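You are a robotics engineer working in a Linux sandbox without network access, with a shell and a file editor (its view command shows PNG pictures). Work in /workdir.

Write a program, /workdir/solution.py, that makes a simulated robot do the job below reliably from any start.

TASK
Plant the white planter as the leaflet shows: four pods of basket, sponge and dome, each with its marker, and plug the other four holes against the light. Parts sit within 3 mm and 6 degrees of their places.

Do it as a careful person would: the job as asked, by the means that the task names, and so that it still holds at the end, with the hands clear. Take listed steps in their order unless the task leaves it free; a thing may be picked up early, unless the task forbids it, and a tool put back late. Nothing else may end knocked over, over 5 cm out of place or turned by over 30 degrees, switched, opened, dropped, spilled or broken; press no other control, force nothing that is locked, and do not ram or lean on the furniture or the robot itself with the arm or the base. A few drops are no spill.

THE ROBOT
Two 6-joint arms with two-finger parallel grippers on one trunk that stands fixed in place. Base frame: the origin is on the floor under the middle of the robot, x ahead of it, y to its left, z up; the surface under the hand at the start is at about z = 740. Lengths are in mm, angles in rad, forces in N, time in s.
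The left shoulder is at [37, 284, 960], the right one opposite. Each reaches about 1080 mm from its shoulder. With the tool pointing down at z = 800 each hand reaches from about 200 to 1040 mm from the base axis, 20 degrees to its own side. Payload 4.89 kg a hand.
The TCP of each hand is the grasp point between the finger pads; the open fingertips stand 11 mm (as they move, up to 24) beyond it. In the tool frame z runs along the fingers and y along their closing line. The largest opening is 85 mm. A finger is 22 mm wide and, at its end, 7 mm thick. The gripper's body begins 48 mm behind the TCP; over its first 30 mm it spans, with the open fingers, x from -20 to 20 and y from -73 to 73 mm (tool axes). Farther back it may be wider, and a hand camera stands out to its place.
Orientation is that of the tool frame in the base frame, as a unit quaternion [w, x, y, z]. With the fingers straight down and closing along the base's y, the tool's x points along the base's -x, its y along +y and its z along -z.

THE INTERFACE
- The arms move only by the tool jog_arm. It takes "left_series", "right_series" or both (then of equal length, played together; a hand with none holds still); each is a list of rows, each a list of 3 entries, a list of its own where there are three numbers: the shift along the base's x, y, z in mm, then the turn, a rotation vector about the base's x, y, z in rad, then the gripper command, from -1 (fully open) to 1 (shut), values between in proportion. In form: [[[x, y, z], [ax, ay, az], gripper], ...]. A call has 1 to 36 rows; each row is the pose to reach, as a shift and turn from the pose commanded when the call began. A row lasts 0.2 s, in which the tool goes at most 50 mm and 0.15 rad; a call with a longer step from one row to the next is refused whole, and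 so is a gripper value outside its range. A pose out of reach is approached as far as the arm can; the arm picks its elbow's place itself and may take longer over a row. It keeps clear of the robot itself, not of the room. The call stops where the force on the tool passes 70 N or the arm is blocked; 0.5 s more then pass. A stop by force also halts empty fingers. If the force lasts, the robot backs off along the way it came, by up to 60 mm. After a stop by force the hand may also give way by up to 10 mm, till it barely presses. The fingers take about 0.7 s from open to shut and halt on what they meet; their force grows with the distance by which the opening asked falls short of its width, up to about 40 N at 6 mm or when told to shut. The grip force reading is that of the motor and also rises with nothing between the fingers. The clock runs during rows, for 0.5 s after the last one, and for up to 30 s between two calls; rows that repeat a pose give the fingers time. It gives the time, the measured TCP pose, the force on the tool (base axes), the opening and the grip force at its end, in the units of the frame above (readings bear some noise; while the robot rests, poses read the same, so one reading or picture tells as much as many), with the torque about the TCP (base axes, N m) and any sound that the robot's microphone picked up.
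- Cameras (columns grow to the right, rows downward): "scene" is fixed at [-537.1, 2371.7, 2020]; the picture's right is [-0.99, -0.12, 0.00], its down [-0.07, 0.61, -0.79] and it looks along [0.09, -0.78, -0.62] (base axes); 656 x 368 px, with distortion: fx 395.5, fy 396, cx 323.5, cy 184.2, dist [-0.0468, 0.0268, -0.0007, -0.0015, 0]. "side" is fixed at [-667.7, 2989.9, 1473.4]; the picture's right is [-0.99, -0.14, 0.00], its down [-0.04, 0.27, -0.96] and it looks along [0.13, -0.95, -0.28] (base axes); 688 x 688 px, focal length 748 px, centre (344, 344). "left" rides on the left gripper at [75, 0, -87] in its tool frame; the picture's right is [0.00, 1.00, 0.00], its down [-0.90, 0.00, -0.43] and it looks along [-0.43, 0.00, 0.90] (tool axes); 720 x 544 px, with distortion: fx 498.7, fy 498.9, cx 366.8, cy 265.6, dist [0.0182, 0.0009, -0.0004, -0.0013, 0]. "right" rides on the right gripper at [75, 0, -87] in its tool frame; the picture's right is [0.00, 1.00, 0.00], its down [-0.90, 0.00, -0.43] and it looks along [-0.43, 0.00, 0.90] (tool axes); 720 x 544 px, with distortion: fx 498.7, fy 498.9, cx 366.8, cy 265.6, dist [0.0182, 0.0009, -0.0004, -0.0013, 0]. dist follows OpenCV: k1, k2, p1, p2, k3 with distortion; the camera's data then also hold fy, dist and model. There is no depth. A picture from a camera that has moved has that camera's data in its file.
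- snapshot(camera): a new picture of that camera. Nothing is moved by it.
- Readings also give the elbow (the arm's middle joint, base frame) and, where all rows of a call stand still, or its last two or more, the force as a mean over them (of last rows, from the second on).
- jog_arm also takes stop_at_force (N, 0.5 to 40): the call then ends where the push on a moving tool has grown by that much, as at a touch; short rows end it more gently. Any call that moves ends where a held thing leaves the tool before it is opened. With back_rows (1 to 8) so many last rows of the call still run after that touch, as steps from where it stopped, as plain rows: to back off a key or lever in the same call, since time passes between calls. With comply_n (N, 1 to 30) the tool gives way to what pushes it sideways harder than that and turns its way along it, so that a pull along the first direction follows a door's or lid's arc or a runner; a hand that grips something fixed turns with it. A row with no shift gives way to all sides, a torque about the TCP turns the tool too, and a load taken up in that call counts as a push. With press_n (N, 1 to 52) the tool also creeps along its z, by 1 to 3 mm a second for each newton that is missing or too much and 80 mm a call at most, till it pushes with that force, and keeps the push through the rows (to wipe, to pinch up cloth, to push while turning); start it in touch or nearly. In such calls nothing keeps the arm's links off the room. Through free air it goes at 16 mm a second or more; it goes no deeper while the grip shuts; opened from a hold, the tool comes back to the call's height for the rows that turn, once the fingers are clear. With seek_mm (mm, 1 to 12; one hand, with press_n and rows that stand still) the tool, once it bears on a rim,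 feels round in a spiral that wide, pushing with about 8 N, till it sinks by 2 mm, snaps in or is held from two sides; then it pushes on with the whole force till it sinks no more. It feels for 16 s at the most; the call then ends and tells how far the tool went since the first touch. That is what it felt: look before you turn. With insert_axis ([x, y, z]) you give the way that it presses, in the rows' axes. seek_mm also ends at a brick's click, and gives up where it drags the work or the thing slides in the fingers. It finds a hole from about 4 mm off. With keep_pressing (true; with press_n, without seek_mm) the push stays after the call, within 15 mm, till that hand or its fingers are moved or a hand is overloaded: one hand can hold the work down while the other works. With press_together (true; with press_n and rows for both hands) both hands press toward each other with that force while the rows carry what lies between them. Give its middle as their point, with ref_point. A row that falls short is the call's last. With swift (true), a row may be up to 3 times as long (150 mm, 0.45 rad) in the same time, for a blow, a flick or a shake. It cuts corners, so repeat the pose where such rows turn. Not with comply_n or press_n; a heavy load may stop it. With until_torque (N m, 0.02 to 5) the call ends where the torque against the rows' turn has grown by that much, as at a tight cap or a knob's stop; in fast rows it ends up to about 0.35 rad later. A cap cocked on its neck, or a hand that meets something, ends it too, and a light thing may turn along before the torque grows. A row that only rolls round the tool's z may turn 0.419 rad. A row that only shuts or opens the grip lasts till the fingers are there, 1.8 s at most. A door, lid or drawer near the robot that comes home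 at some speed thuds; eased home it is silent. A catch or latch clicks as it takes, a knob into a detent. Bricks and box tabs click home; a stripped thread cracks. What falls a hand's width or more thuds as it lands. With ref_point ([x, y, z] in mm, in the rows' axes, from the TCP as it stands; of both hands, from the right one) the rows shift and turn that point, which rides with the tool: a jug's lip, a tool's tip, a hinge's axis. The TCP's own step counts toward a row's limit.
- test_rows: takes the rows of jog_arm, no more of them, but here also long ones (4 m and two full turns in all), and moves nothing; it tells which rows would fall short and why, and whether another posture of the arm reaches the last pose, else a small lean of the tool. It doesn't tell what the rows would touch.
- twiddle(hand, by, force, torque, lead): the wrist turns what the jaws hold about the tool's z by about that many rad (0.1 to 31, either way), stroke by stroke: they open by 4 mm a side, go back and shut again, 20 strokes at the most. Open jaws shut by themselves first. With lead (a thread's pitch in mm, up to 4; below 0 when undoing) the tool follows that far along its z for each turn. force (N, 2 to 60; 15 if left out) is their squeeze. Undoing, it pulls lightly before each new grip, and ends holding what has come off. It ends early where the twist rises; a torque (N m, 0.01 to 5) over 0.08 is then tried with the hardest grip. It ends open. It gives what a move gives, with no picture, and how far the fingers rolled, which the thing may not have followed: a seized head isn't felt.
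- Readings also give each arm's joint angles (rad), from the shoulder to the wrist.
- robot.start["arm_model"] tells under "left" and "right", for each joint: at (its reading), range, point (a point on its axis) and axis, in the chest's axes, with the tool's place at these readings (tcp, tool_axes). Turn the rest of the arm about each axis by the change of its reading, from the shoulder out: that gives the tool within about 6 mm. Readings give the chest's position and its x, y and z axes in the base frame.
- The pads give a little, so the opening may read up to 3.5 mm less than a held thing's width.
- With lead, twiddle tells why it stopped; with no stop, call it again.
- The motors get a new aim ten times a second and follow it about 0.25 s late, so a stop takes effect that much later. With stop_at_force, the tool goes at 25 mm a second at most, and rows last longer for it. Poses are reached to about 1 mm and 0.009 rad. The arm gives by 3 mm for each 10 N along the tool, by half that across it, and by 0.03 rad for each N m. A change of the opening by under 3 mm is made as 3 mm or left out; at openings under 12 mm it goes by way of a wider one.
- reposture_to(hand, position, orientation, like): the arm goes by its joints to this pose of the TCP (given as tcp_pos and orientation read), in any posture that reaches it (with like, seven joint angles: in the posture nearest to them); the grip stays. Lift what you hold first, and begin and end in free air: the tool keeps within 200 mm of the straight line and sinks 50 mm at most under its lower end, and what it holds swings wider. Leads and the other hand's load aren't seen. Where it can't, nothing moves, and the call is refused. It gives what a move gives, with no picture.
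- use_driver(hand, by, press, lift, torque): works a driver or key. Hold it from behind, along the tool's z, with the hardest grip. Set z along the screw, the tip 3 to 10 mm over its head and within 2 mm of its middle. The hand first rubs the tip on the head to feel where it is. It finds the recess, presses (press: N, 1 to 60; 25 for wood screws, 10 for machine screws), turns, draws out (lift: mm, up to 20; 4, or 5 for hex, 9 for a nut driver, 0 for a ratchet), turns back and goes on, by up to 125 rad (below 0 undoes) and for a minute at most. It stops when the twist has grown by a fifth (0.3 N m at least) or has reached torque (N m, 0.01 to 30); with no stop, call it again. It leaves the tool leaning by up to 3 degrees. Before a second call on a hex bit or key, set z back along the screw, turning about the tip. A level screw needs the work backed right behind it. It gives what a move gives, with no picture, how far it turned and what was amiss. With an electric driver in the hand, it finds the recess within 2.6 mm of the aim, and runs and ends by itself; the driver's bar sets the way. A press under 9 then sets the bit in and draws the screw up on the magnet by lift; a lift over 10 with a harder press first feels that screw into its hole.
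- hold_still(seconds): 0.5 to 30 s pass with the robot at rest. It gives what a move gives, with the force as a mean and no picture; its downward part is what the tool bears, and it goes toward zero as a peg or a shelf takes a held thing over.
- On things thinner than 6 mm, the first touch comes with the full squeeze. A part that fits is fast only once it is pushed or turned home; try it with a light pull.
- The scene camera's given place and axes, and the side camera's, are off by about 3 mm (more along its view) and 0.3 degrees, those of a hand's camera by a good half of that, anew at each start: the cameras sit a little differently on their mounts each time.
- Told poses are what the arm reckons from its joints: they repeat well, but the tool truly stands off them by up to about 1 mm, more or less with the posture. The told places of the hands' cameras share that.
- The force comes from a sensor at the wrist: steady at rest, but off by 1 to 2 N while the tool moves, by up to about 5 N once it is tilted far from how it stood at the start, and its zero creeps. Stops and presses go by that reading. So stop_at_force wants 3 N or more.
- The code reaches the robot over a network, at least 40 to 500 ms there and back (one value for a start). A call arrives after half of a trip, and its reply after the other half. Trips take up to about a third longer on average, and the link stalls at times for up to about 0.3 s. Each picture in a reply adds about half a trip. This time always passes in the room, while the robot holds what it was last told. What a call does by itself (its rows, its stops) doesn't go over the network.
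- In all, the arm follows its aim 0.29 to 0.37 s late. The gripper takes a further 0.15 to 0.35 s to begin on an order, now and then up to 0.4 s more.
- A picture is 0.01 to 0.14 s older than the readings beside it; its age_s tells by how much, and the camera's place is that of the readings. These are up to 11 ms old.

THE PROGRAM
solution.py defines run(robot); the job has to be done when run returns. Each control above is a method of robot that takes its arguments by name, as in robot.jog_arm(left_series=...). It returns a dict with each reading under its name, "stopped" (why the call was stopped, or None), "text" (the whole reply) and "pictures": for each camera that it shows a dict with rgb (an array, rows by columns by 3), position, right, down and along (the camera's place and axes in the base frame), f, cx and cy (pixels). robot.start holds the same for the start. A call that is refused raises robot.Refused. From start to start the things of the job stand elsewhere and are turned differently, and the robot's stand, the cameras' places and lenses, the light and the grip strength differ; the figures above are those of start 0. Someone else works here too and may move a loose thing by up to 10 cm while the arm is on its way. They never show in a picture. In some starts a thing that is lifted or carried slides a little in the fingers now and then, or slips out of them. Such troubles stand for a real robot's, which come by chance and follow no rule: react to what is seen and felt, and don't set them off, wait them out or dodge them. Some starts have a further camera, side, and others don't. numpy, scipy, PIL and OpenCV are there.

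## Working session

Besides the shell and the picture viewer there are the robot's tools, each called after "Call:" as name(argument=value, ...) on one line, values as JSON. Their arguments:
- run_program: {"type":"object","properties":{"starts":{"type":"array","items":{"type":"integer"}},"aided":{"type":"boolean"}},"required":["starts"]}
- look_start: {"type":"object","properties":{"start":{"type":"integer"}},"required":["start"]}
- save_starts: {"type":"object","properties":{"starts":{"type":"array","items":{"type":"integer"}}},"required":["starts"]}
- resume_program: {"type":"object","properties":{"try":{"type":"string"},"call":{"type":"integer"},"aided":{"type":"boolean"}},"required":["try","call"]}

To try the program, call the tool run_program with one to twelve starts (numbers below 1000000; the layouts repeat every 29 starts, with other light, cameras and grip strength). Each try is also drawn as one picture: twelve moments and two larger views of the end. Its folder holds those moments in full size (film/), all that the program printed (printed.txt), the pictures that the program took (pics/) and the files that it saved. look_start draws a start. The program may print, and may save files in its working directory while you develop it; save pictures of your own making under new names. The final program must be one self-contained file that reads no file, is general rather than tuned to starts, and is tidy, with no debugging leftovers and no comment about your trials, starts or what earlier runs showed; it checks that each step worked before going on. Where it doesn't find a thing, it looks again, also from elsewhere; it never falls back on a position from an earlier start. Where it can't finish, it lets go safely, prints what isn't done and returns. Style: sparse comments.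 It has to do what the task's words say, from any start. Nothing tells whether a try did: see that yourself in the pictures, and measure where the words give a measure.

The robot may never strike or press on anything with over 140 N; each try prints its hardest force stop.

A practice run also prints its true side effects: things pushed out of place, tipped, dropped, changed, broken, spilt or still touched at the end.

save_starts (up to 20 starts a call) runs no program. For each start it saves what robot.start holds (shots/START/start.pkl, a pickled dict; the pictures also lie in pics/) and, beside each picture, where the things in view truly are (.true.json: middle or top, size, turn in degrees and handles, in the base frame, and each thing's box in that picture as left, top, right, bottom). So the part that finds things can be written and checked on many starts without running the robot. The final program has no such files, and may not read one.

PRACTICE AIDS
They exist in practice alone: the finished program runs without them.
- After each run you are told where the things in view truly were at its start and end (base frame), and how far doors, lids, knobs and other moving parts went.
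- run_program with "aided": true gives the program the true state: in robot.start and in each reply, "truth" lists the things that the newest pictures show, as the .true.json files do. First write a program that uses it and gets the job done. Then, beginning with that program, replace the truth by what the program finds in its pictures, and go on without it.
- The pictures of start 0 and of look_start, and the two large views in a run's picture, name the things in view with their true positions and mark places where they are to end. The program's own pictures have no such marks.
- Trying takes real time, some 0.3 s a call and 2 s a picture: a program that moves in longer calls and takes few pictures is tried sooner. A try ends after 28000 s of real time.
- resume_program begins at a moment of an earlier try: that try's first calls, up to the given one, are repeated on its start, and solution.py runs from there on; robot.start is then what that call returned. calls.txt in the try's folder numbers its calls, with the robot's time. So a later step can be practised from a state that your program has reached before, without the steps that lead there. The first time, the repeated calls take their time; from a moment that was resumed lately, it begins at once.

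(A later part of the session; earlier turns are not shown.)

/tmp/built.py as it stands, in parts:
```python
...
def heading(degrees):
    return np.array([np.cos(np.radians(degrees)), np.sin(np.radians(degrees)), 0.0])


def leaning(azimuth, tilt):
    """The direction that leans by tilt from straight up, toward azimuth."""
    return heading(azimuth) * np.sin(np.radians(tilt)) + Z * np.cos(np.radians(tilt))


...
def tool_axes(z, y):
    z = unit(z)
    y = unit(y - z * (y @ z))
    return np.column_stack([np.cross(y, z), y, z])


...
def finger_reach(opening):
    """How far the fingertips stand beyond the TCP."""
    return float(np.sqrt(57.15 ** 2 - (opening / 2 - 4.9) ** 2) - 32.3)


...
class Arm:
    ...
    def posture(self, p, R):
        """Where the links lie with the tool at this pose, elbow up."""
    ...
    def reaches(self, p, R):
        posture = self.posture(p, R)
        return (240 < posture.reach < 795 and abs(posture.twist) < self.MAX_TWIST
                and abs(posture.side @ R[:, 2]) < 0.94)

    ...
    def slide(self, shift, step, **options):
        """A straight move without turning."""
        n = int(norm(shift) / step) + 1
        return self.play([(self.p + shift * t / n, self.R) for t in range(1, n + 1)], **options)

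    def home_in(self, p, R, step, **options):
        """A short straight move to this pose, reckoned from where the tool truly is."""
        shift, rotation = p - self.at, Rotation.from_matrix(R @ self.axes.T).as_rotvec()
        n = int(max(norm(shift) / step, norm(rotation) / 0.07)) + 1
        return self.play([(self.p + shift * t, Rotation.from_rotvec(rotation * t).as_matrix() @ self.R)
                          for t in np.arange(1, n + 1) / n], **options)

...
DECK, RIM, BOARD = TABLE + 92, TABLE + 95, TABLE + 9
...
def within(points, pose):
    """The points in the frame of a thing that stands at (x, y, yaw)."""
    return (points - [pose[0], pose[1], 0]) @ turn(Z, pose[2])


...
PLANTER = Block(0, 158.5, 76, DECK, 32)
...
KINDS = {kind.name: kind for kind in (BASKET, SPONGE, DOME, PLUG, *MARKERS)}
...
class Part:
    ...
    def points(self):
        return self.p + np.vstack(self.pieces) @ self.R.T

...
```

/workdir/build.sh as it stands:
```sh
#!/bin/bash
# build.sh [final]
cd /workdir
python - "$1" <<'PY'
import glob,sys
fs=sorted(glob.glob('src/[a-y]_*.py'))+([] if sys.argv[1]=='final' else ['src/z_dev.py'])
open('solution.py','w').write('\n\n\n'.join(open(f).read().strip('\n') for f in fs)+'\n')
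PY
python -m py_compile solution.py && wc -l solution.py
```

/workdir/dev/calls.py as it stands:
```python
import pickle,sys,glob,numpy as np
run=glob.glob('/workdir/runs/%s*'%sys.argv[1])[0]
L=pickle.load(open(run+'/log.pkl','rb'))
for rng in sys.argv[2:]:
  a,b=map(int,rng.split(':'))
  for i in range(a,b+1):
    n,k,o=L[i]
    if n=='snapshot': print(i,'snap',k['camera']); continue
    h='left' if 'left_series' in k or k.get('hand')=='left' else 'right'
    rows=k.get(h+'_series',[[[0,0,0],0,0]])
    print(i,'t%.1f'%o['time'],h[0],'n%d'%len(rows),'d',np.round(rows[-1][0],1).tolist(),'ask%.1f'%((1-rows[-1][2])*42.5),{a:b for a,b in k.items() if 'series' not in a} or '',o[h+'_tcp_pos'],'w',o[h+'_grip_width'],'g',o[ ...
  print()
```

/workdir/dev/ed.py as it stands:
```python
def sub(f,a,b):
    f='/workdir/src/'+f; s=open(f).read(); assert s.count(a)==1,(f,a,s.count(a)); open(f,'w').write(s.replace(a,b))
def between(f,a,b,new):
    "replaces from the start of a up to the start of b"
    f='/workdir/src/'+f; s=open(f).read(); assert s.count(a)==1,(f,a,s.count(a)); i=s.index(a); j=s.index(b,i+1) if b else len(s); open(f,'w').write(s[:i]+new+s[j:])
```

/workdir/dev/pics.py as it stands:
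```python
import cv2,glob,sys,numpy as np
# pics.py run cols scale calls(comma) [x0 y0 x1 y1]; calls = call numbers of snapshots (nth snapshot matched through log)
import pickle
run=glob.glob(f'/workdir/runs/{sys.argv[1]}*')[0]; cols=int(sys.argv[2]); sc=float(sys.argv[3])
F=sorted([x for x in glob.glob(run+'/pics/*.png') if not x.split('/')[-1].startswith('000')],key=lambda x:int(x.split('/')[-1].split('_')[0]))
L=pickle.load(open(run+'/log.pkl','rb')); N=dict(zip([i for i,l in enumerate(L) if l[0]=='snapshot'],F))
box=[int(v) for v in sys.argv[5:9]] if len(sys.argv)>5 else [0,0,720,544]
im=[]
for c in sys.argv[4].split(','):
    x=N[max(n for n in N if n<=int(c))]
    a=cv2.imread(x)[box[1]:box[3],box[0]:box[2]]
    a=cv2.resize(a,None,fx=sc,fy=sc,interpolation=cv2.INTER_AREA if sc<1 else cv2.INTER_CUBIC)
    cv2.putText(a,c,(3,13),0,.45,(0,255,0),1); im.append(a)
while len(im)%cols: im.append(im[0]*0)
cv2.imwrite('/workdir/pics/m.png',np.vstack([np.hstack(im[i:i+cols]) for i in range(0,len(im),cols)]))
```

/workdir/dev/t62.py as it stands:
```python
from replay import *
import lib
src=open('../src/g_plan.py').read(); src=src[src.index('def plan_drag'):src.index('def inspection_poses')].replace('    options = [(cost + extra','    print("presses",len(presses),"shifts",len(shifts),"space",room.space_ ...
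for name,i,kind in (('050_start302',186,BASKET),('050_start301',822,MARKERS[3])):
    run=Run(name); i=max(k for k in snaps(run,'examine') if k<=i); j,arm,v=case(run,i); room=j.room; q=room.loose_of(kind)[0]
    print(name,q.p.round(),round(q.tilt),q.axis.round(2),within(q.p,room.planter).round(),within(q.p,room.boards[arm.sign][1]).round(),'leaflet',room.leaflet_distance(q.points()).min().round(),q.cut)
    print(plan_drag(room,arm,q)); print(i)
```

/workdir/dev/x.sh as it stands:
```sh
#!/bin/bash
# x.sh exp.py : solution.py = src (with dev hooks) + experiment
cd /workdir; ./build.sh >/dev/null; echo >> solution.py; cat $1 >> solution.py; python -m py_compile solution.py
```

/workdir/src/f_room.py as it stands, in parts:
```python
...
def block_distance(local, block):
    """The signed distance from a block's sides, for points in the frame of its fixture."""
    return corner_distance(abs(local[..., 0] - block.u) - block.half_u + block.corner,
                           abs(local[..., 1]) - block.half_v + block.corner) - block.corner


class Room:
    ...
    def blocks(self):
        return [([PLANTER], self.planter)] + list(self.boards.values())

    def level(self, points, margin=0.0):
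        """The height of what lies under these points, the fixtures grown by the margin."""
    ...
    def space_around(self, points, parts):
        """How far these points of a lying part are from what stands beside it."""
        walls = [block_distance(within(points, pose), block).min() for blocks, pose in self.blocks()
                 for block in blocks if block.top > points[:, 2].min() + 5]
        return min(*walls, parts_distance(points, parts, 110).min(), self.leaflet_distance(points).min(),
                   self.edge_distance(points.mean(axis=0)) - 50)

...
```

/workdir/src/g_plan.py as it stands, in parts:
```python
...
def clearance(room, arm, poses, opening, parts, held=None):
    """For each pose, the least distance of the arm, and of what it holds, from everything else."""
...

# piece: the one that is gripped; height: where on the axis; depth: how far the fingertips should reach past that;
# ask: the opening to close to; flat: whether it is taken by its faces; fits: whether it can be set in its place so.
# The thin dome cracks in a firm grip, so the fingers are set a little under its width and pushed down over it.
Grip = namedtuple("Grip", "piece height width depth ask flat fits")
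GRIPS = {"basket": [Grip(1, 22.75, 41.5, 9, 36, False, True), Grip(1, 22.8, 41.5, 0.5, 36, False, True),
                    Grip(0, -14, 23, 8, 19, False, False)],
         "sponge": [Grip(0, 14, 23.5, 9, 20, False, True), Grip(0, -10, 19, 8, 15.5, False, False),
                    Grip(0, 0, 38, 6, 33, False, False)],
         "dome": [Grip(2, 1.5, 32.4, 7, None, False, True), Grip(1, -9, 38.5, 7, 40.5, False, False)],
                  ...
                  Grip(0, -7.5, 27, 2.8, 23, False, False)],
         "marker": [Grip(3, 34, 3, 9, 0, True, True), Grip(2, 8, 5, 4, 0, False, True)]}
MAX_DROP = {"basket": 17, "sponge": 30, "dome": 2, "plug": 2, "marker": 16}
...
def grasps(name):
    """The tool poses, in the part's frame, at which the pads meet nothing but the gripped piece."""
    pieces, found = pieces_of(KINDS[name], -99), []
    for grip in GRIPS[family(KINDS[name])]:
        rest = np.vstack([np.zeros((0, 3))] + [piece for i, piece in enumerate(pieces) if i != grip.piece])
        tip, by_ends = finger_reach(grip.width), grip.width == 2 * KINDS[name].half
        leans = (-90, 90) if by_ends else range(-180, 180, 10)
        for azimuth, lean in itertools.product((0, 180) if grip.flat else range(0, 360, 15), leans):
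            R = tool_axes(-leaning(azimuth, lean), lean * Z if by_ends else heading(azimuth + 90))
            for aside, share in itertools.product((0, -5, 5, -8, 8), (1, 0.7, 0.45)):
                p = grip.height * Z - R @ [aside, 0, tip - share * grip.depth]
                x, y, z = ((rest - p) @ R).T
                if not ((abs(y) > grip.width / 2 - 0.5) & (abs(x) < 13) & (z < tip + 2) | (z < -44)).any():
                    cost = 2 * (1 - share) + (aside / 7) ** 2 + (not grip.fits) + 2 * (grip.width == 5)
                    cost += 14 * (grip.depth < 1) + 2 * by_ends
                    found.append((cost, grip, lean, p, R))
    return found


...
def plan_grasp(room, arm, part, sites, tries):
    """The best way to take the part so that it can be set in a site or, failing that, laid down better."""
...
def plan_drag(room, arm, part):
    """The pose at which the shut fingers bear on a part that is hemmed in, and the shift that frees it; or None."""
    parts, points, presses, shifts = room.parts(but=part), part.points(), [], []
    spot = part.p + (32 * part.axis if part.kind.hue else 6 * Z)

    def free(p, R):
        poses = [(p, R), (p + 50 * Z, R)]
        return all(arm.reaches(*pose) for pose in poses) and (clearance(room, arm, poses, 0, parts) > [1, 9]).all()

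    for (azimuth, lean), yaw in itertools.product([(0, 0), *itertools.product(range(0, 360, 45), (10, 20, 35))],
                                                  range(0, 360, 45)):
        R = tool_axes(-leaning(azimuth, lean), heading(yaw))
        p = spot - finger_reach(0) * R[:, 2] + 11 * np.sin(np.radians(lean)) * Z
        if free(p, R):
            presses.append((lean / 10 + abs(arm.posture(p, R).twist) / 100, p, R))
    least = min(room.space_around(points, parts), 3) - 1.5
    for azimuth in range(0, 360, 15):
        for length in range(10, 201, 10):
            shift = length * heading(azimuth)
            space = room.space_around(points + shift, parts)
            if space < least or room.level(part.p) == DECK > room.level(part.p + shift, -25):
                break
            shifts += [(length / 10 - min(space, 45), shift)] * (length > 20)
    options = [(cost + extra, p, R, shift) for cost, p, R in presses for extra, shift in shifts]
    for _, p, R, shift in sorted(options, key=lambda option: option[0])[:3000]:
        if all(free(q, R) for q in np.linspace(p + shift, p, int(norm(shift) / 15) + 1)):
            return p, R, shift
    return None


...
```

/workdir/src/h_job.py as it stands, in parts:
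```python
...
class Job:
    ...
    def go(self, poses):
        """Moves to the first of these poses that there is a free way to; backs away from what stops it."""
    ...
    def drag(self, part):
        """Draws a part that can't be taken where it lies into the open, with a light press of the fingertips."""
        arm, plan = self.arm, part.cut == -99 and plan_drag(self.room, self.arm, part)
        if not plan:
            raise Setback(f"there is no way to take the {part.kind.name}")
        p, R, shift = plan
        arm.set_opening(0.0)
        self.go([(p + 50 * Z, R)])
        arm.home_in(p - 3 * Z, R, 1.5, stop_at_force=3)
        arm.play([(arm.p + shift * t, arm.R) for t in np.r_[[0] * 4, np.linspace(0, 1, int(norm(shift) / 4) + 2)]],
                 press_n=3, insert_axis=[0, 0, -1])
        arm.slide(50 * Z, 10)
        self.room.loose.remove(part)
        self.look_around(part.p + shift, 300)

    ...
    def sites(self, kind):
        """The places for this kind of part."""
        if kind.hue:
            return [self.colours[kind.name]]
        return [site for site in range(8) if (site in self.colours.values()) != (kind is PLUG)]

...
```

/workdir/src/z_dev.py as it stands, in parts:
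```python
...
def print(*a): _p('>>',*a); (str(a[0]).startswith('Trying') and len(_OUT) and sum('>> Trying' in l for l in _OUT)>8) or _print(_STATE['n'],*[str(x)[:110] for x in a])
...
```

View /workdir/pics/m.png

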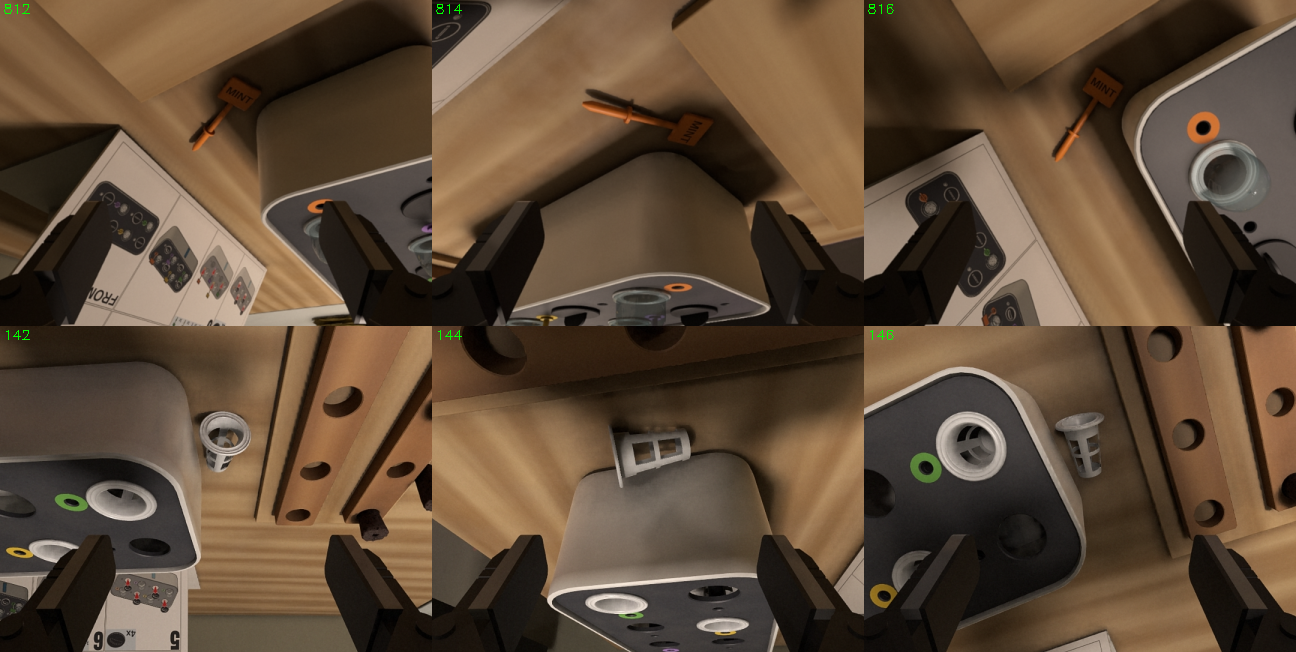

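```bash
cd /workdir/dev; python - <<'E'
from ed import *
between('g_plan.py','''    def free(p, R):
        poses = [(p, R), (p + 50''','''    least = min(room.space''','''    def free(p, R):
        poses = [(p, R), (p - 50 * R[:, 2], R)]
        return all(arm.reaches(*pose) for pose in poses) and (clearance(room, arm, poses, 0, parts) > [1, 6]).all()

    leans = [(0, 0), *itertools.product(range(0, 360, 30), (12, 24, 36))]
    for (azimuth, lean), yaw, aside in itertools.product(leans, (0, 90, 180, 270), (0, 6)):
        R = tool_axes(-leaning(azimuth, lean), heading(azimuth + yaw))
        edge = [11 * np.sign(round(R[2, 0], 1)), 7 * np.sign(round(R[2, 1], 1)), -finger_reach(0)]
        p = spot + aside * heading(azimuth) + R @ edge
        if free(p, R):
            presses.append((lean / 10 + aside / 2 + abs(arm.posture(p, R).twist) / 100, p, R))
''')
sub('h_job.py','''        self.go([(p + 50 * Z, R)])
        arm.home_in(p - 3 * Z, R, 1.5, stop_at_force=3)
''','''        self.go([(p - 50 * R[:, 2], R)])
        arm.home_in(p + 3 * R[:, 2], R, 1.5, stop_at_force=3)
''')
sub('h_job.py','''        arm.slide(50 * Z, 10)
        self.room''','''        arm.slide(-50 * R[:, 2], 10)
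        self.room''')
sub('g_plan.py','''                    Grip(0, -14, 23, 8, 19, False, False)],''','''                    Grip(0, -14, 23, 8, 19, False, False), Grip(None, 0, 48, 8, 43, False, False)],''')
sub('g_plan.py','''Grip(0, 0, 38, 6, 33, False, False)''','''Grip(None, 0, 38, 6, 33, False, False)''')
sub('g_plan.py','''# piece: the one that is gripped; height: where on the axis; depth: how far the fingertips should reach past that;
# ask: the opening to close to; flat: whether it is taken by its faces; fits: whether it can be set in its place so.
''','''# piece: the one that is gripped, or None for the part's two ends; height: where on the axis; depth: how far the
# fingertips should reach past that; ask: the opening to close to; flat: whether it is taken by its faces;
# fits: whether it can be set in its place so.
''')
sub('g_plan.py','''        rest = np.vstack([np.zeros((0, 3))] + [piece for i, piece in enumerate(pieces) if i != grip.piece])
        tip, by_ends = finger_reach(grip.width), grip.width == 2 * KINDS[name].half
''','''        tip, by_ends = finger_reach(grip.width), grip.piece is None
        rest = np.vstack([np.zeros((0, 3))] + [piece for i, piece in enumerate(pieces) if grip.piece not in (i, None)])
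''')
E
cat >> t62.py <<'E'
    pl=plan_grasp(room,arm,q,j.sites(kind)[:1],0); print(pl and (pl.cost,pl.grip,pl.R[:,2].round(2)))
E
python t62.py; cd ..;  awk -F'[][ ]' '$2>760' runs/050_start303/dev.txt | grep -v "deck\|held\|look_around\|True" | sed 's/array//g' | cut -c1-140 | head -50
```

```text
050_start302 [578. 167. 756.] 78 [-0.97  0.14  0.21] [-176.    3.  756.] [117.  19. 756.] leaflet 141.0 -99.0
presses 28 shifts 25 space 1.6099431872563628
(array([578.30211906, 176.18460367, 785.8404089 ]), array([[-1.00000000e+00,  4.95380036e-17, -3.59914664e-17],
       [ 6.12323400e-17,  8.09016994e-01, -5.87785252e-01],
       [ 0.00000000e+00, -5.87785252e-01, -8.09016994e-01]]), array([-1.0000000e+02,  1.2246468e-14,  0.0000000e+00]))
186
(np.float64(21.458472776066), Grip(piece=None, height=0, width=48, depth=8, ask=43, flat=False, fits=False), array([-0.24, -0.23, -0.94]))
050_start301 [ 717. -153.  745.] 94 [-0.9  -0.44 -0.07] [156.  96. 745.] [-155.  111.  745.] leaflet 34.0 -99.0
presses 28 shifts 7 space 4.414151261607522
(array([ 693.21555172, -174.69032403,  766.43075168]), array([[-8.66025404e-01, -4.04508497e-01, -2.93892626e-01],
       [-5.00000000e-01,  7.00629269e-01,  5.09036960e-01],
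       [ 7.77156117e-16,  5.87785252e-01, -8.09016994e-01]]), array([28.97777479,  7.76457135,  0.        ]))
822
None
[762 1712] examine dill m [489.1, -7.9, 836.6] t94 az33 m0.41  | true d[-3.9, -1.9, 0.6] t94 y122
[762 1712] plan None 4.3s
[762 1712] drag (([524.,   9., 861.]), ([-0.34, -0.  , -0.94]), ([26., 15.,  0.])) 1.0s
[766 1736]    stopped: stopped in row 36 (right hand): the force on the tool changed by as mu
[781 1775] examine dill m [491.6, -5.4, 836.6] t94 az32 m0.12  | true d[-0.4, 0.6, -0.4] t94 y122
[781 1775] plan None 5.5s
[781 1775] drag (([523.,  11., 861.]), ([-0.17, -0.  , -0.98]), ([21., 21.,  0.])) 0.6s
[784 1796]    stopped: stopped in row 36 (left hand): the force on the tool changed by as muc
[804 1846] examine dill m [491.1, -6.1, 836.6] t94 az32 m0.33  | true d[-1.9, -0.1, 0.6] t94 y122
[804 1846] plan None 4.5s
[804 1846] drag (([522.,  11., 861.]), ([-0.17, -0.  , -0.98]), ([21., 21.,  0.])) 0.8s
[807 1868]    stopped: stopped in row 36 (right hand): the force on the tool changed by as mu
[824 1909] examine dill m [490.9, -4.3, 836.6] t94 az30 m0.10  | true d[-1.1, 0.7, -0.4] t94 y120
[824 1909] plan None 7.8s
[824 1909] drag (([523.,  12., 861.]), ([-0.17, -0.  , -0.98]), ([21., 21.,  0.])) 0.9s
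[827 1932]    stopped: stopped in row 36 (left hand): the force on the tool changed by as muc
[847 1982] examine dill m [490.8, -4.6, 836.6] t94 az31 m0.33  | true d[-2.2, 0.4, 0.6] t94 y120
[847 1982] plan None 3.5s
[847 1982] drag (([522.,  12., 861.]), ([-0.17, -0.  , -0.98]), ([21., 21.,  0.])) 0.5s
[850 2002]    stopped: stopped in row 36 (right hand): the force on the tool changed by as mu
[867 2044] examine dill m [491.3, -3.0, 836.6] t94 az30 m0.10  | true d[-0.7, 1.0, -0.4] t94 y120
[867 2044] plan None 7.6s
[867 2044] drag (([523.,  13., 861.]), ([-0.17, -0.  , -0.98]), ([21., 21.,  0.])) 1.0s
[870 2066]    stopped: stopped in row 36 (left hand): the force on the tool changed by as muc
[890 2117] examine dill m [491.0, -3.7, 836.6] t94 az31 m0.32  | true d[-2.0, 0.3, -0.4] t94 y120
[890 2117] plan None 4.4s
[890 2117] drag (([523.,  13., 861.]), ([-0.17, -0.  , -0.98]), ([21., 21.,  0.])) 0.9s
[893 2139]    stopped: stopped in row 36 (right hand): the force on the tool changed by as mu
[910 2180] examine dill m [491.4, -2.2, 836.6] t94 az30 m0.11  | true d[-0.6, 0.8, -0.4] t94 y120
[910 2180] plan None 4.3s
[910 2180] drag (([523.,  14., 861.]), ([-0.17, -0.  , -0.98]), ([21., 21.,  0.])) 0.5s
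[913 2199]    stopped: stopped in row 36 (left hand): the force on the tool changed by as muc
[928 2234] examine thyme  [539.9, -382.7, 794.0] t0 az0 m0.07 sunk  | true d[-0.1, 1.3, 0.0] t0 y-92
[928 2234] plan c1.0 w3 open24 tool tilt 0 lean 0 twist 99 site 4 0.4s
[936 2254] took ask0.0 w2.9 f22.9 [-0.3  0.1 49.8]
[942 2266]    stopped: stopped in row 13 (right hand): the force on the tool changed by as mu
[942 2266] release thyme  [436.2, -68.0, 846.9] t0 az-69 m0.00 F [0.3, 0.8, 0.8] w2.9
[948 2279] examine mint m [612.2, -385.1, 794.0] t0 az0 m0.20 sunk 
[948 2279] plan c1.2 w3 open24 tool tilt 0 lean 0 twist 99 site 7 0.6s
[956 2299] took ask0.0 w2.9 f23.1 [-0.6 -0.1 49.5]
[962 2311]    stopped: stopped in row 13 (right hand): the force on the tool changed by as mu
[962 2311] release mint m [502.7, -137.5, 846.8] t0 az-88 m0.00 F [0.2, 0.5, 0.7] w2.9
[975 2339] examine dill m [492.0, -2.7, 836.6] t94 az30 m0.14  | true d[-1.0, 0.3, -0.4] t93 y120
[975 2339] plan None 2.7s
[975 2339] drag (([524.,  13., 861.]), ([-0.17, -0.  , -0.98]), ([21., 21.,  0.])) 0.9s
[978 2356]    stopped: stopped in row 36 (right hand): the force on the tool changed by as mu
[995 2397] examine dill m [491.3, -1.4, 836.6] t94 az29 m0.08  | true d[0.3, 1.6, -0.4] t93 y119
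[995 2397] plan None 7.4s
[995 2397] drag (([523.,  14., 861.]), ([-0.17, -0.  , -0.98]), ([21., 21.,  0.])) 0.9s
[998 2420]    stopped: stopped in row 36 (left hand): the force on the tool changed by as muc
```

```bash
cd /workdir; python dev/calls.py 050_start303 805:810 | cut -c1-190;  awk -F'[][ ]' '$2>1000' runs/050_start303/dev.txt | grep -v "deck\|look_around\|True" | sed 's/array//g' | cut -c1-140 | tail -22; python dev/pics.py 050_start303 4 0.55 820,822,824,1210
```

```text
805 t1854.3 r n2 d [0.0, 0.0, 0.0] ask0.0  [470.1, 33.2, 930.1] w 0.0 g 22.3 F [0.1, 0.6, 0.6]  
806 t1859.9 r n24 d [52.3, -22.2, -19.5] ask0.0  [522.6, 10.8, 910.4] w 0.0 g 23.3 F [-0.8, 0.6, 0.1]  
807 t1868.0 r n36 d [-0.2, 0.1, -52.8] ask0.0 {'stop_at_force': 3} [522.7, 11.0, 860.0] w 0.0 g 22.7 F [-0.4, 0.9, 1.3] stopped in row 36 (right hand): the force on the tool changed by as mu
808 t1871.5 r n14 d [21.2, 21.2, 0.0] ask0.0 {'press_n': 3, 'insert_axis': [0, 0, -1]} [543.4, 31.7, 858.4] w 0.0 g 18.0 F [-0.5, 0.4, 0.9]  
809 t1873.7 r n7 d [0.0, 0.0, 50.0] ask0.0  [543.6, 31.6, 908.5] w 0.0 g 22.7 F [-0.2, 1.1, -0.1]  
810 t1875.8 r n6 d [-66.3, -46.1, 116.0] ask85.0  [477.1, -14.4, 1024.1] w 85.1 g 0.0 F [0.3, 0.1, 0.6]  

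[1111 2752] drag (([523.,  15., 861.]), ([-0.17, -0.  , -0.98]), ([21., 21.,  0.])) 0.9s
[1114 2772]    stopped: stopped in row 36 (left hand): the force on the tool changed by as muc
[1129 2809] examine dill m [491.6, -0.9, 836.6] t94 az30 m0.11  | true d[-0.4, 1.1, -0.4] t94 y119
[1129 2809] plan None 5.5s
[1129 2809] drag (([519.,  15., 859.]), ([-0., -0., -1.]), ([ -0., -30.,   0.])) 0.5s
[1132 2829]    stopped: stopped in row 36 (left hand): the force on the tool changed by as muc
[1149 2870] examine dill m [492.0, -13.8, 836.6] t94 az31 m0.14  | true d[-1.0, 0.2, 0.6] t94 y121
[1149 2870] plan None 3.5s
[1149 2870] drag (([524.,   3., 861.]), ([-0.17, -0.  , -0.98]), ([21., 21.,  0.])) 0.7s
[1152 2888]    stopped: stopped in row 36 (right hand): the force on the tool changed by as mu
[1169 2929] examine dill m [490.8, -11.8, 836.6] t94 az29 m0.12  | true d[-1.2, 0.2, -0.4] t94 y120
[1169 2929] plan None 7.8s
[1169 2929] drag (([523.,   4., 861.]), ([-0.17, -0.  , -0.98]), ([21., 21.,  0.])) 0.8s
[1172 2952]    stopped: stopped in row 36 (left hand): the force on the tool changed by as muc
[1187 2989] examine dill m [491.9, -9.9, 836.6] t94 az29 m0.11  | true d[-1.1, 1.1, 0.6] t94 y119
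[1187 2989] plan c9.5 w5 open14 tool tilt 54 lean 40 twist 31 site 3 1.8s
[1193 3005] took ask0.0 w4.4 f24.3 [-1.8  0.  28.4]
[1195 3012] held [ 0. -0.  0.] rot0.0 | true-prior(tool) [-1.6, -0.3, -0.3] t0/0
[1199 3021] release dill m [497.2, 7.0, 846.2] t0 az-137 m0.00 F [2.9, -2.8, 4.1] w4.4
[1207 3037] in_place dome 0 False 0.7  | true d[-0.6, 1.8, 0.0] t0 y-82
[1212 3050] >> Not done: the dill marker at hole 4
[1212 3050] end real 1649s cpu 363s
```

View /workdir/pics/m.png

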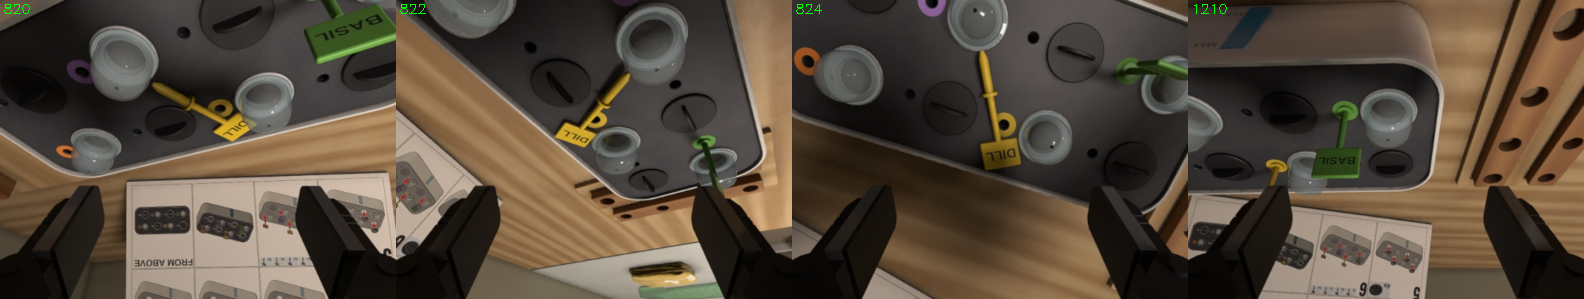

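```bash
cd /workdir/dev; python - <<'E'
from ed import *
sub('f_room.py','''        walls = [block_distance(within(points, pose), block).min() for blocks, pose in self.blocks()
                 for block in blocks if block.top > points[:, 2].min() + 5]
''','''        low = points[:, 2].min()
        walls = [block_distance(within(points, pose), block).min() for blocks, pose in self.blocks()
                 for block in blocks if block.top > low + 5]
        if low > DECK - 5:
            walls.append(-block_distance(within(points, self.planter), PLANTER).max() - 4)
''')
sub('g_plan.py','''            if space < least or room.level(part.p) == DECK > room.level(part.p + shift, -25):
''','''            if space < least:
''')
sub('g_plan.py','''Grip(2, 8, 5, 4, 0, False, True)]}''','''Grip(2, 8, 5, 4, 0, False, True),
                    Grip(0, -29, 6.5, 4, 0, False, False)]}''')
E
sed -i "s/^for name,i,kind in .*/for name,i,kind in (('050_start303',830,MARKERS[1]),('050_start301',822,MARKERS[3])):/; s/print(plan_drag(room,arm,q)); print(i)/r=plan_drag(room,arm,q); print(r and r[2].round())/" t62.py; python t62.py;  export OMP_NUM_THREADS=1; (timeout 500 python mc.py basket 1 60 > /tmp/a.txt 2>&1 &  timeout 500 python mc.py marker 1 60 > /tmp/b.txt 2>&1; wait); cat /tmp/a.txt /tmp/b.txt | cut -c1-150
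```

```text
050_start303 [490.  -5. 837.] 94 [ 0.85  0.53 -0.07] [ -5.  24. 837.] [292. -17. 837.] leaflet 220.0 -99.0
presses 123 shifts 25 space -0.9163421431330789
[ -0. -30.   0.]
(np.float64(15.906573700114759), Grip(piece=0, height=-29, width=6.5, depth=4, ask=0, flat=False, fits=False), array([-0.35, -0.21, -0.91]))
050_start301 [ 717. -153.  745.] 94 [-0.9  -0.44 -0.07] [156.  96. 745.] [-155.  111.  745.] leaflet 34.0 -99.0
presses 28 shifts 7 space 4.414151261607522
[29.  8.  0.]
(np.float64(14.821689355170637), Grip(piece=0, height=-29, width=6.5, depth=4, ask=0, flat=False, fits=False), array([-0.09, -0.05, -0.99]))
basket none 0 of 60
marker 0 board [ 118. -121.] planter [ 407. -100.] t94 az/board 73 gap 24 parts 37 leaf 316 1s  push [ 15. -26.   0.] 0s
marker 12 board [129. -87.] planter [421. -68.] t94 az/board 89 gap 28 parts 47 leaf 295 1s  push [ -0. -40.   0.] 1s
marker 17 board [ 40. -40.] planter [  44. -343.] t94 az/board 95 gap 9 parts 36 leaf 234 1s  push [10. 39.  0.] 1s
marker 25 board [38. 40.] planter [ 256. -290.] t94 az/board 102 gap 12 parts 28 leaf 208 1s  push [20. 35.  0.] 1s
marker 26 board [117. -51.] planter [433. 137.] t94 az/board 85 gap 12 parts 27 leaf 269 1s  push [-52. -30.   0.] 1s
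marker 35 board [ 40. -39.] planter [  45. -342.] t94 az/board 95 gap 9 parts 37 leaf 233 1s  push [10. 39.  0.] 1s
marker 41 board [  97. -103.] planter [  -2. -413.] t94 az/board 94 gap 4 parts 18 leaf 318 0s  push None 0s
marker 45 board [-488.  -28.] planter [-177.  -35.] t94 az/board 74 gap 8 parts 56 leaf 201 1s  push [-120.    0.    0.] 1s
marker none 8 of 60
```

```bash
cd /workdir; dev/x.sh dev/e_chaos.py
```

```text
(no output)
```

Call:
run_program(starts=[301,302,303,306,307,308], aided=true)

```text
start 301: the program ran to its end; ended at 1983 s after 922 calls; force stops 0; side effects: none; picture: runs/051_start301/film.png
truly, at the start (base frame, mm): white planter middle [623.0, 1.0, 787.0], turned -90.0 degrees; pod basket middle [493.0, 218.0, 773.0], turned 153.0 degrees; sown peat sponge middle [434.0, 391.0, 750.0], turned -89.0 degrees; pod dome middle [468.0, -154.0, 756.0], turned 103.0 degrees; pod basket middle [573.0, 251.0, 773.0], turned -90.0 degrees; sown peat sponge middle [594.0, 356.0, 768.0], turned -58.0 degrees; pod dome middle [551.0, -209.0, 765.0], turned 23.0 degrees; hole plug middle [573.0, -317.0, 759.0], turned -65.0 degrees; dill marker middle [573.0, -384.0, 794.0], turned -90.0 degrees; pod basket middle [645.0, 251.0, 773.0], turned -90.0 degrees; sown peat sponge middle [653.0, 372.0, 759.0], turned 69.0 degrees; pod dome middle [645.0, -244.0, 765.0], turned -90.0 degrees; hole plug middle [654.0, -325.0, 759.0], turned 61.0 degrees; thyme marker middle [645.0, -384.0, 794.0], turned -90.0 degrees; pod basket middle [717.0, 251.0, 773.0], turned -90.0 degrees; sown peat sponge middle [733.0, 381.0, 750.0], turned -163.0 degrees
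truly, at the end (base frame, mm): white planter middle [623.0, 1.0, 787.0], turned -90.0 degrees; pod basket middle [591.0, 120.0, 810.0], turned 136.0 degrees; sown peat sponge middle [654.0, 48.0, 807.0], turned -43.0 degrees; pod dome middle [591.0, 120.0, 844.0], turned 96.0 degrees; hole plug middle [655.0, 121.0, 835.0], turned 91.0 degrees; basil marker middle [590.0, 89.0, 847.0], turned -90.0 degrees; pod basket middle [591.0, -24.0, 810.0], turned -120.0 degrees; sown peat sponge middle [591.0, 119.0, 807.0], turned -76.0 degrees; pod dome middle [591.0, -24.0, 844.0], turned 62.0 degrees; hole plug middle [591.0, 48.0, 835.0], turned 90.0 degrees; dill marker middle [655.0, 17.0, 847.0], turned -89.0 degrees; pod basket middle [655.0, 48.0, 810.0], turned -105.0 degrees; sown peat sponge middle [591.0, -24.0, 807.0], turned -27.0 degrees; pod dome middle [655.0, -95.0, 844.0], turned -75.0 degrees; hole plug middle [654.0, -24.0, 835.0], turned 90.0 degrees; thyme marker middle [591.0, -55.0, 847.0], turned -89.0 degrees
112 Trying again: the basket slipped out of the fingers
137 Trying again: the basket slipped out of the fingers
228 Trying again: the sponge slipped out of the fingers
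272 Trying again: the sponge slipped out of the fingers
354 Trying again: the dome slipped out of the fingers
370 Trying again: the dome is no longer where it was
444 Trying again: the dome slipped out of the fingers
557 Trying again: the plug slipped out of the fingers
ABORT

start 302: the program ran to its end; ended at 2701 s after 1124 calls; force stops 0; side effects: pl dome on the floor; picture: runs/051_start302/film.png
truly, at the start (base frame, mm): white planter middle [586.0, -7.0, 787.0], turned -85.0 degrees; pod basket middle [455.0, 186.0, 755.0], turned -153.0 degrees; sown peat sponge middle [487.0, 395.0, 750.0], turned 4.0 degrees; hole plug middle [449.0, -275.0, 759.0], turned -43.0 degrees; pod basket middle [523.0, 251.0, 773.0], turned -90.0 degrees; sown peat sponge middle [523.0, 326.0, 768.0], turned -90.0 degrees; pod dome middle [523.0, -244.0, 765.0], turned -90.0 degrees; hole plug middle [523.0, -317.0, 759.0], turned -65.0 degrees; dill marker middle [523.0, -384.0, 794.0], turned -90.0 degrees; pod basket middle [595.0, 251.0, 773.0], turned -90.0 degrees; sown peat sponge middle [610.0, 359.0, 768.0], turned 34.0 degrees; pod dome middle [603.0, -214.0, 765.0], turned -133.0 degrees; hole plug middle [595.0, -317.0, 759.0], turned -40.0 degrees; thyme marker middle [595.0, -384.0, 794.0], turned -90.0 degrees; pod basket middle [667.0, 251.0, 773.0], turned -90.0 degrees; sown peat sponge middle [667.0, 326.0, 768.0], turned -90.0 degrees
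truly, at the end (base frame, mm): white planter middle [591.0, 13.0, 787.0], turned -87.0 degrees; pod basket middle [561.0, -14.0, 810.0], turned -128.0 degrees; sown peat sponge middle [561.0, -15.0, 807.0], turned -88.0 degrees; pod dome middle [627.0, -82.0, 844.0], turned -137.0 degrees; hole plug middle [616.0, 133.0, 835.0], turned 92.0 degrees; basil marker middle [554.0, 99.0, 847.0], turned -86.0 degrees; pod basket middle [627.0, -82.0, 810.0], turned -137.0 degrees; sown peat sponge middle [552.0, 128.0, 807.0], turned -118.0 degrees; pod dome middle [-41.0, -303.0, 17.0], turned 1.0 degrees; hole plug middle [565.0, -85.0, 835.0], turned -87.0 degrees; pod basket middle [619.0, 61.0, 810.0], turned -47.0 degrees; sown peat sponge middle [627.0, -82.0, 807.0], turned -60.0 degrees; pod dome middle [562.0, -14.0, 844.0], turned -38.0 degrees; hole plug middle [556.0, 57.0, 835.0], turned 93.0 degrees; thyme marker middle [531.0, -307.0, 754.0], turned 59.0 degrees; pod basket middle [552.0, 129.0, 810.0], turned -118.0 degrees
53 Trying again: the basket slipped out of the fingers
77 Trying again: the basket slipped out of the fingers
245 Trying again: the sponge slipped out of the fingers
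268 Trying again: the sponge slipped out of the fingers
379 Trying again: the dome slipped out of the fingers
439 Trying again: the dome slipped out of the fingers
791 Trying again: the plug slipped out of the fingers
854 Trying again: the plug slipped out of the fingers
ABORT

start 303: the program ran to its end; ended at 2027 s after 915 calls; force stops 0; side effects: none; picture: runs/051_start303/film.png
truly, at the start (base frame, mm): white planter middle [463.0, -11.0, 787.0], turned -88.0 degrees; pod basket middle [305.0, 233.0, 752.0], turned -64.0 degrees; sown peat sponge middle [361.0, 310.0, 768.0], turned 93.0 degrees; pod dome middle [389.0, -245.0, 765.0], turned 135.0 degrees; hole plug middle [364.0, -313.0, 759.0], turned -25.0 degrees; pod basket middle [473.0, 251.0, 773.0], turned -90.0 degrees; sown peat sponge middle [473.0, 326.0, 768.0], turned -90.0 degrees; hole plug middle [470.0, -314.0, 759.0], turned -67.0 degrees; pod basket middle [548.0, 218.0, 773.0], turned 89.0 degrees; sown peat sponge middle [585.0, 384.0, 750.0], turned 166.0 degrees; pod dome middle [544.0, -244.0, 765.0], turned -92.0 degrees; hole plug middle [542.0, -317.0, 759.0], turned -42.0 degrees; thyme marker middle [540.0, -384.0, 794.0], turned -92.0 degrees; pod basket middle [638.0, 160.0, 764.0], turned 65.0 degrees; sown peat sponge middle [635.0, 287.0, 768.0], turned -74.0 degrees; pod dome middle [616.0, -246.0, 765.0], turned -92.0 degrees
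truly, at the end (base frame, mm): white planter middle [463.0, -11.0, 787.0], turned -88.0 degrees; pod basket middle [498.0, -107.0, 810.0], turned 122.0 degrees; sown peat sponge middle [492.0, 39.0, 807.0], turned 167.0 degrees; pod dome middle [426.0, 107.0, 844.0], turned 165.0 degrees; hole plug middle [489.0, 110.0, 835.0], turned 92.0 degrees; basil marker middle [427.0, 76.0, 847.0], turned -88.0 degrees; pod basket middle [426.0, 107.0, 810.0], turned -118.0 degrees; sown peat sponge middle [498.0, -107.0, 807.0], turned -165.0 degrees; pod dome middle [432.0, -38.0, 844.0], turned -60.0 degrees; hole plug middle [435.0, -109.0, 835.0], turned 93.0 degrees; dill marker middle [449.0, -299.0, 753.0], turned -97.0 degrees; pod basket middle [432.0, -37.0, 810.0], turned 41.0 degrees; sown peat sponge middle [432.0, -37.0, 807.0], turned 58.0 degrees; pod dome middle [493.0, 38.0, 844.0], turned -96.0 degrees; hole plug middle [429.0, 35.0, 835.0], turned 93.0 degrees; thyme marker middle [540.0, -384.0, 794.0], turned -92.0 degrees
74 Trying again: the basket slipped out of the fingers
119 Trying again: the basket slipped out of the fingers
207 Trying again: the sponge slipped out of the fingers
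230 Trying again: the sponge slipped out of the fingers
301 Trying again: the sponge slipped out of the fingers
384 Trying again: the dome slipped out of the fingers
435 Trying again: the dome slipped out of the fingers
495 Trying again: the dome is no longer where it was
ABORT

start 306: the program ran to its end; ended at 3509 s after 1532 calls; force stops 0; side effects: pl sponge on the floor; picture: runs/051_start306/film.png
truly, at the start (base frame, mm): white planter middle [649.0, -50.0, 787.0], turned -95.0 degrees; pod basket middle [518.0, 189.0, 773.0], turned 35.0 degrees; sown peat sponge middle [483.0, 285.0, 750.0], turned 94.0 degrees; pod dome middle [511.0, -238.0, 757.0], turned -64.0 degrees; hole plug middle [494.0, -370.0, 751.0], turned 106.0 degrees; basil marker middle [551.0, -434.0, 794.0], turned -90.0 degrees; pod basket middle [623.0, 201.0, 773.0], turned -90.0 degrees; sown peat sponge middle [651.0, 333.0, 750.0], turned 162.0 degrees; pod dome middle [623.0, -294.0, 765.0], turned -90.0 degrees; hole plug middle [604.0, -368.0, 759.0], turned 115.0 degrees; dill marker middle [623.0, -434.0, 794.0], turned -90.0 degrees; pod basket middle [700.0, 168.0, 773.0], turned 139.0 degrees; sown peat sponge middle [691.0, 331.0, 750.0], turned 0.0 degrees; pod dome middle [682.0, -263.0, 765.0], turned 11.0 degrees; hole plug middle [695.0, -367.0, 759.0], turned -40.0 degrees; thyme marker middle [695.0, -434.0, 794.0], turned -90.0 degrees
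truly, at the end (base frame, mm): white planter middle [649.0, -51.0, 787.0], turned -94.0 degrees; pod basket middle [626.0, 70.0, 810.0], turned 19.0 degrees; sown peat sponge middle [455.0, -280.0, 10.0], turned -109.0 degrees; pod dome middle [561.0, -228.0, 756.0], turned 132.0 degrees; hole plug middle [690.0, 66.0, 835.0], turned 85.0 degrees; basil marker middle [623.0, 39.0, 847.0], turned -95.0 degrees; pod basket middle [615.0, -73.0, 810.0], turned -141.0 degrees; sown peat sponge middle [685.0, -7.0, 807.0], turned -15.0 degrees; pod dome middle [615.0, -74.0, 844.0], turned -64.0 degrees; hole plug middle [620.0, -2.0, 835.0], turned -93.0 degrees; dill marker middle [682.0, -38.0, 847.0], turned -94.0 degrees; pod basket middle [673.0, -150.0, 810.0], turned -75.0 degrees; sown peat sponge middle [615.0, -73.0, 807.0], turned -172.0 degrees; pod dome middle [626.0, 69.0, 844.0], turned 154.0 degrees; hole plug middle [678.0, -78.0, 835.0], turned 86.0 degrees; thyme marker middle [613.0, -104.0, 847.0], turned -95.0 degrees
72 Trying again: the basket slipped out of the fingers
115 Trying again: the basket slipped out of the fingers
228 Trying again: the sponge slipped out of the fingers
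597 Trying again: the dome slipped out of the fingers
642 Trying again: the dome slipped out of the fingers
738 Trying again: the dome is no longer where it was
812 Trying again: the plug slipped out of the fingers
860 Trying again: the plug slipped out of the fingers
1532 Not done: the sponge at hole 8
1532 Not done: the dome at hole 8

start 307: the program ran to its end; ended at 3507 s after 1470 calls; force stops 0; side effects: none; picture: runs/051_start307/film.png
truly, at the start (base frame, mm): white planter middle [750.0, -12.0, 787.0], turned -97.0 degrees; pod basket middle [575.0, 215.0, 773.0], turned -149.0 degrees; sown peat sponge middle [559.0, 389.0, 750.0], turned 165.0 degrees; pod dome middle [614.0, -144.0, 756.0], turned -99.0 degrees; hole plug middle [575.0, -275.0, 759.0], turned -145.0 degrees; basil marker middle [594.0, -385.0, 794.0], turned -94.0 degrees; pod basket middle [687.0, 295.0, 773.0], turned 121.0 degrees; sown peat sponge middle [648.0, 370.0, 759.0], turned 128.0 degrees; pod dome middle [675.0, -250.0, 765.0], turned -94.0 degrees; hole plug middle [670.0, -323.0, 759.0], turned -69.0 degrees; dill marker middle [666.0, -389.0, 794.0], turned -94.0 degrees; pod basket middle [758.0, 187.0, 755.0], turned -145.0 degrees; sown peat sponge middle [704.0, 358.0, 768.0], turned -83.0 degrees; pod dome middle [747.0, -254.0, 765.0], turned -94.0 degrees; hole plug middle [742.0, -327.0, 759.0], turned -44.0 degrees; thyme marker middle [738.0, -394.0, 794.0], turned -94.0 degrees
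truly, at the end (base frame, mm): white planter middle [753.0, -2.0, 787.0], turned -98.0 degrees; pod basket middle [737.0, 119.0, 810.0], turned -151.0 degrees; sown peat sponge middle [559.0, 389.0, 750.0], turned 165.0 degrees; pod dome middle [616.0, -113.0, 756.0], turned -125.0 degrees; hole plug middle [709.0, -93.0, 835.0], turned -98.0 degrees; basil marker middle [734.0, 89.0, 847.0], turned -98.0 degrees; pod basket middle [717.0, -23.0, 810.0], turned 95.0 degrees; sown peat sponge middle [738.0, 119.0, 807.0], turned 29.0 degrees; pod dome middle [717.0, -24.0, 844.0], turned -60.0 degrees; hole plug middle [727.0, 48.0, 835.0], turned 82.0 degrees; pod basket middle [803.0, 630.0, 755.0], turned 139.0 degrees; sown peat sponge middle [717.0, -23.0, 807.0], turned -88.0 degrees; hole plug middle [780.0, -32.0, 835.0], turned 83.0 degrees; thyme marker middle [713.0, -53.0, 847.0], turned 81.0 degrees; pod basket middle [791.0, 39.0, 810.0], turned 153.0 degrees; sown peat sponge middle [791.0, 39.0, 807.0], turned -112.0 degrees
truly, parts that move: brown carton left bottom flap turns from 90 (shut) to 0 (open) degrees: 0 at the start, 0 to 0 on the way, 0 at the end; brown carton back bottom flap turns from 90 (shut) to 0 (open) degrees: 0 at the start, 0 to 0 on the way, 0 at the end
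98 Trying again: the basket slipped out of the fingers
215 Trying again: the basket is no longer where it was
421 Trying again: the basket is no longer where it was
640 Trying again: the sponge slipped out of the fingers
665 Trying again: the sponge slipped out of the fingers
730 Trying again: the dome slipped out of the fingers
796 Trying again: the dome is no longer where it was
857 Trying again: the plug slipped out of the fingers
ABORT

start 308: the program ran to its end; ended at 1625 s after 749 calls; force stops 0; side effects: none; picture: runs/051_start308/film.png
truly, at the start (base frame, mm): white planter middle [605.0, 5.0, 787.0], turned -87.0 degrees; pod basket middle [501.0, 251.0, 773.0], turned -90.0 degrees; sown peat sponge middle [460.0, 332.0, 768.0], turned 166.0 degrees; pod basket middle [563.0, 192.0, 764.0], turned -87.0 degrees; sown peat sponge middle [584.0, 358.0, 768.0], turned 55.0 degrees; pod dome middle [563.0, -205.0, 765.0], turned 128.0 degrees; hole plug middle [573.0, -317.0, 759.0], turned -65.0 degrees; dill marker middle [573.0, -384.0, 794.0], turned -90.0 degrees; pod basket middle [645.0, 251.0, 773.0], turned -90.0 degrees; sown peat sponge middle [655.0, 386.0, 750.0], turned 174.0 degrees; pod dome middle [640.0, -189.0, 759.0], turned 101.0 degrees; hole plug middle [645.0, -317.0, 759.0], turned -40.0 degrees; thyme marker middle [645.0, -384.0, 794.0], turned -90.0 degrees; pod basket middle [733.0, 116.0, 764.0], turned -178.0 degrees; sown peat sponge middle [717.0, 326.0, 768.0], turned -90.0 degrees; pod dome middle [717.0, -244.0, 765.0], turned -90.0 degrees
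truly, at the end (base frame, mm): white planter middle [605.0, 5.0, 787.0], turned -87.0 degrees; pod basket middle [567.0, 123.0, 810.0], turned -103.0 degrees; sown peat sponge middle [568.0, 123.0, 807.0], turned 157.0 degrees; hole plug middle [578.0, -92.0, 835.0], turned 94.0 degrees; pod basket middle [642.0, -90.0, 810.0], turned -57.0 degrees; sown peat sponge middle [635.0, 54.0, 807.0], turned 153.0 degrees; pod dome middle [641.0, -90.0, 844.0], turned 98.0 degrees; hole plug middle [631.0, 126.0, 835.0], turned 93.0 degrees; dill marker middle [636.0, 23.0, 847.0], turned -87.0 degrees; pod basket middle [635.0, 54.0, 810.0], turned -151.0 degrees; sown peat sponge middle [641.0, -90.0, 807.0], turned 16.0 degrees; pod dome middle [575.0, -21.0, 844.0], turned 27.0 degrees; hole plug middle [571.0, 50.0, 835.0], turned 93.0 degrees; thyme marker middle [576.0, -52.0, 847.0], turned -87.0 degrees; pod basket middle [575.0, -20.0, 810.0], turned 151.0 degrees; sown peat sponge middle [575.0, -20.0, 807.0], turned -87.0 degrees
72 Trying again: the basket slipped out of the fingers
116 Trying again: the basket slipped out of the fingers
225 Trying again: the sponge slipped out of the fingers
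248 Trying again: the sponge slipped out of the fingers
344 Trying again: the dome slipped out of the fingers
392 Trying again: the dome slipped out of the fingers
543 Trying again: the plug slipped out of the fingers
564 Trying again: the plug slipped out of the fingers
```

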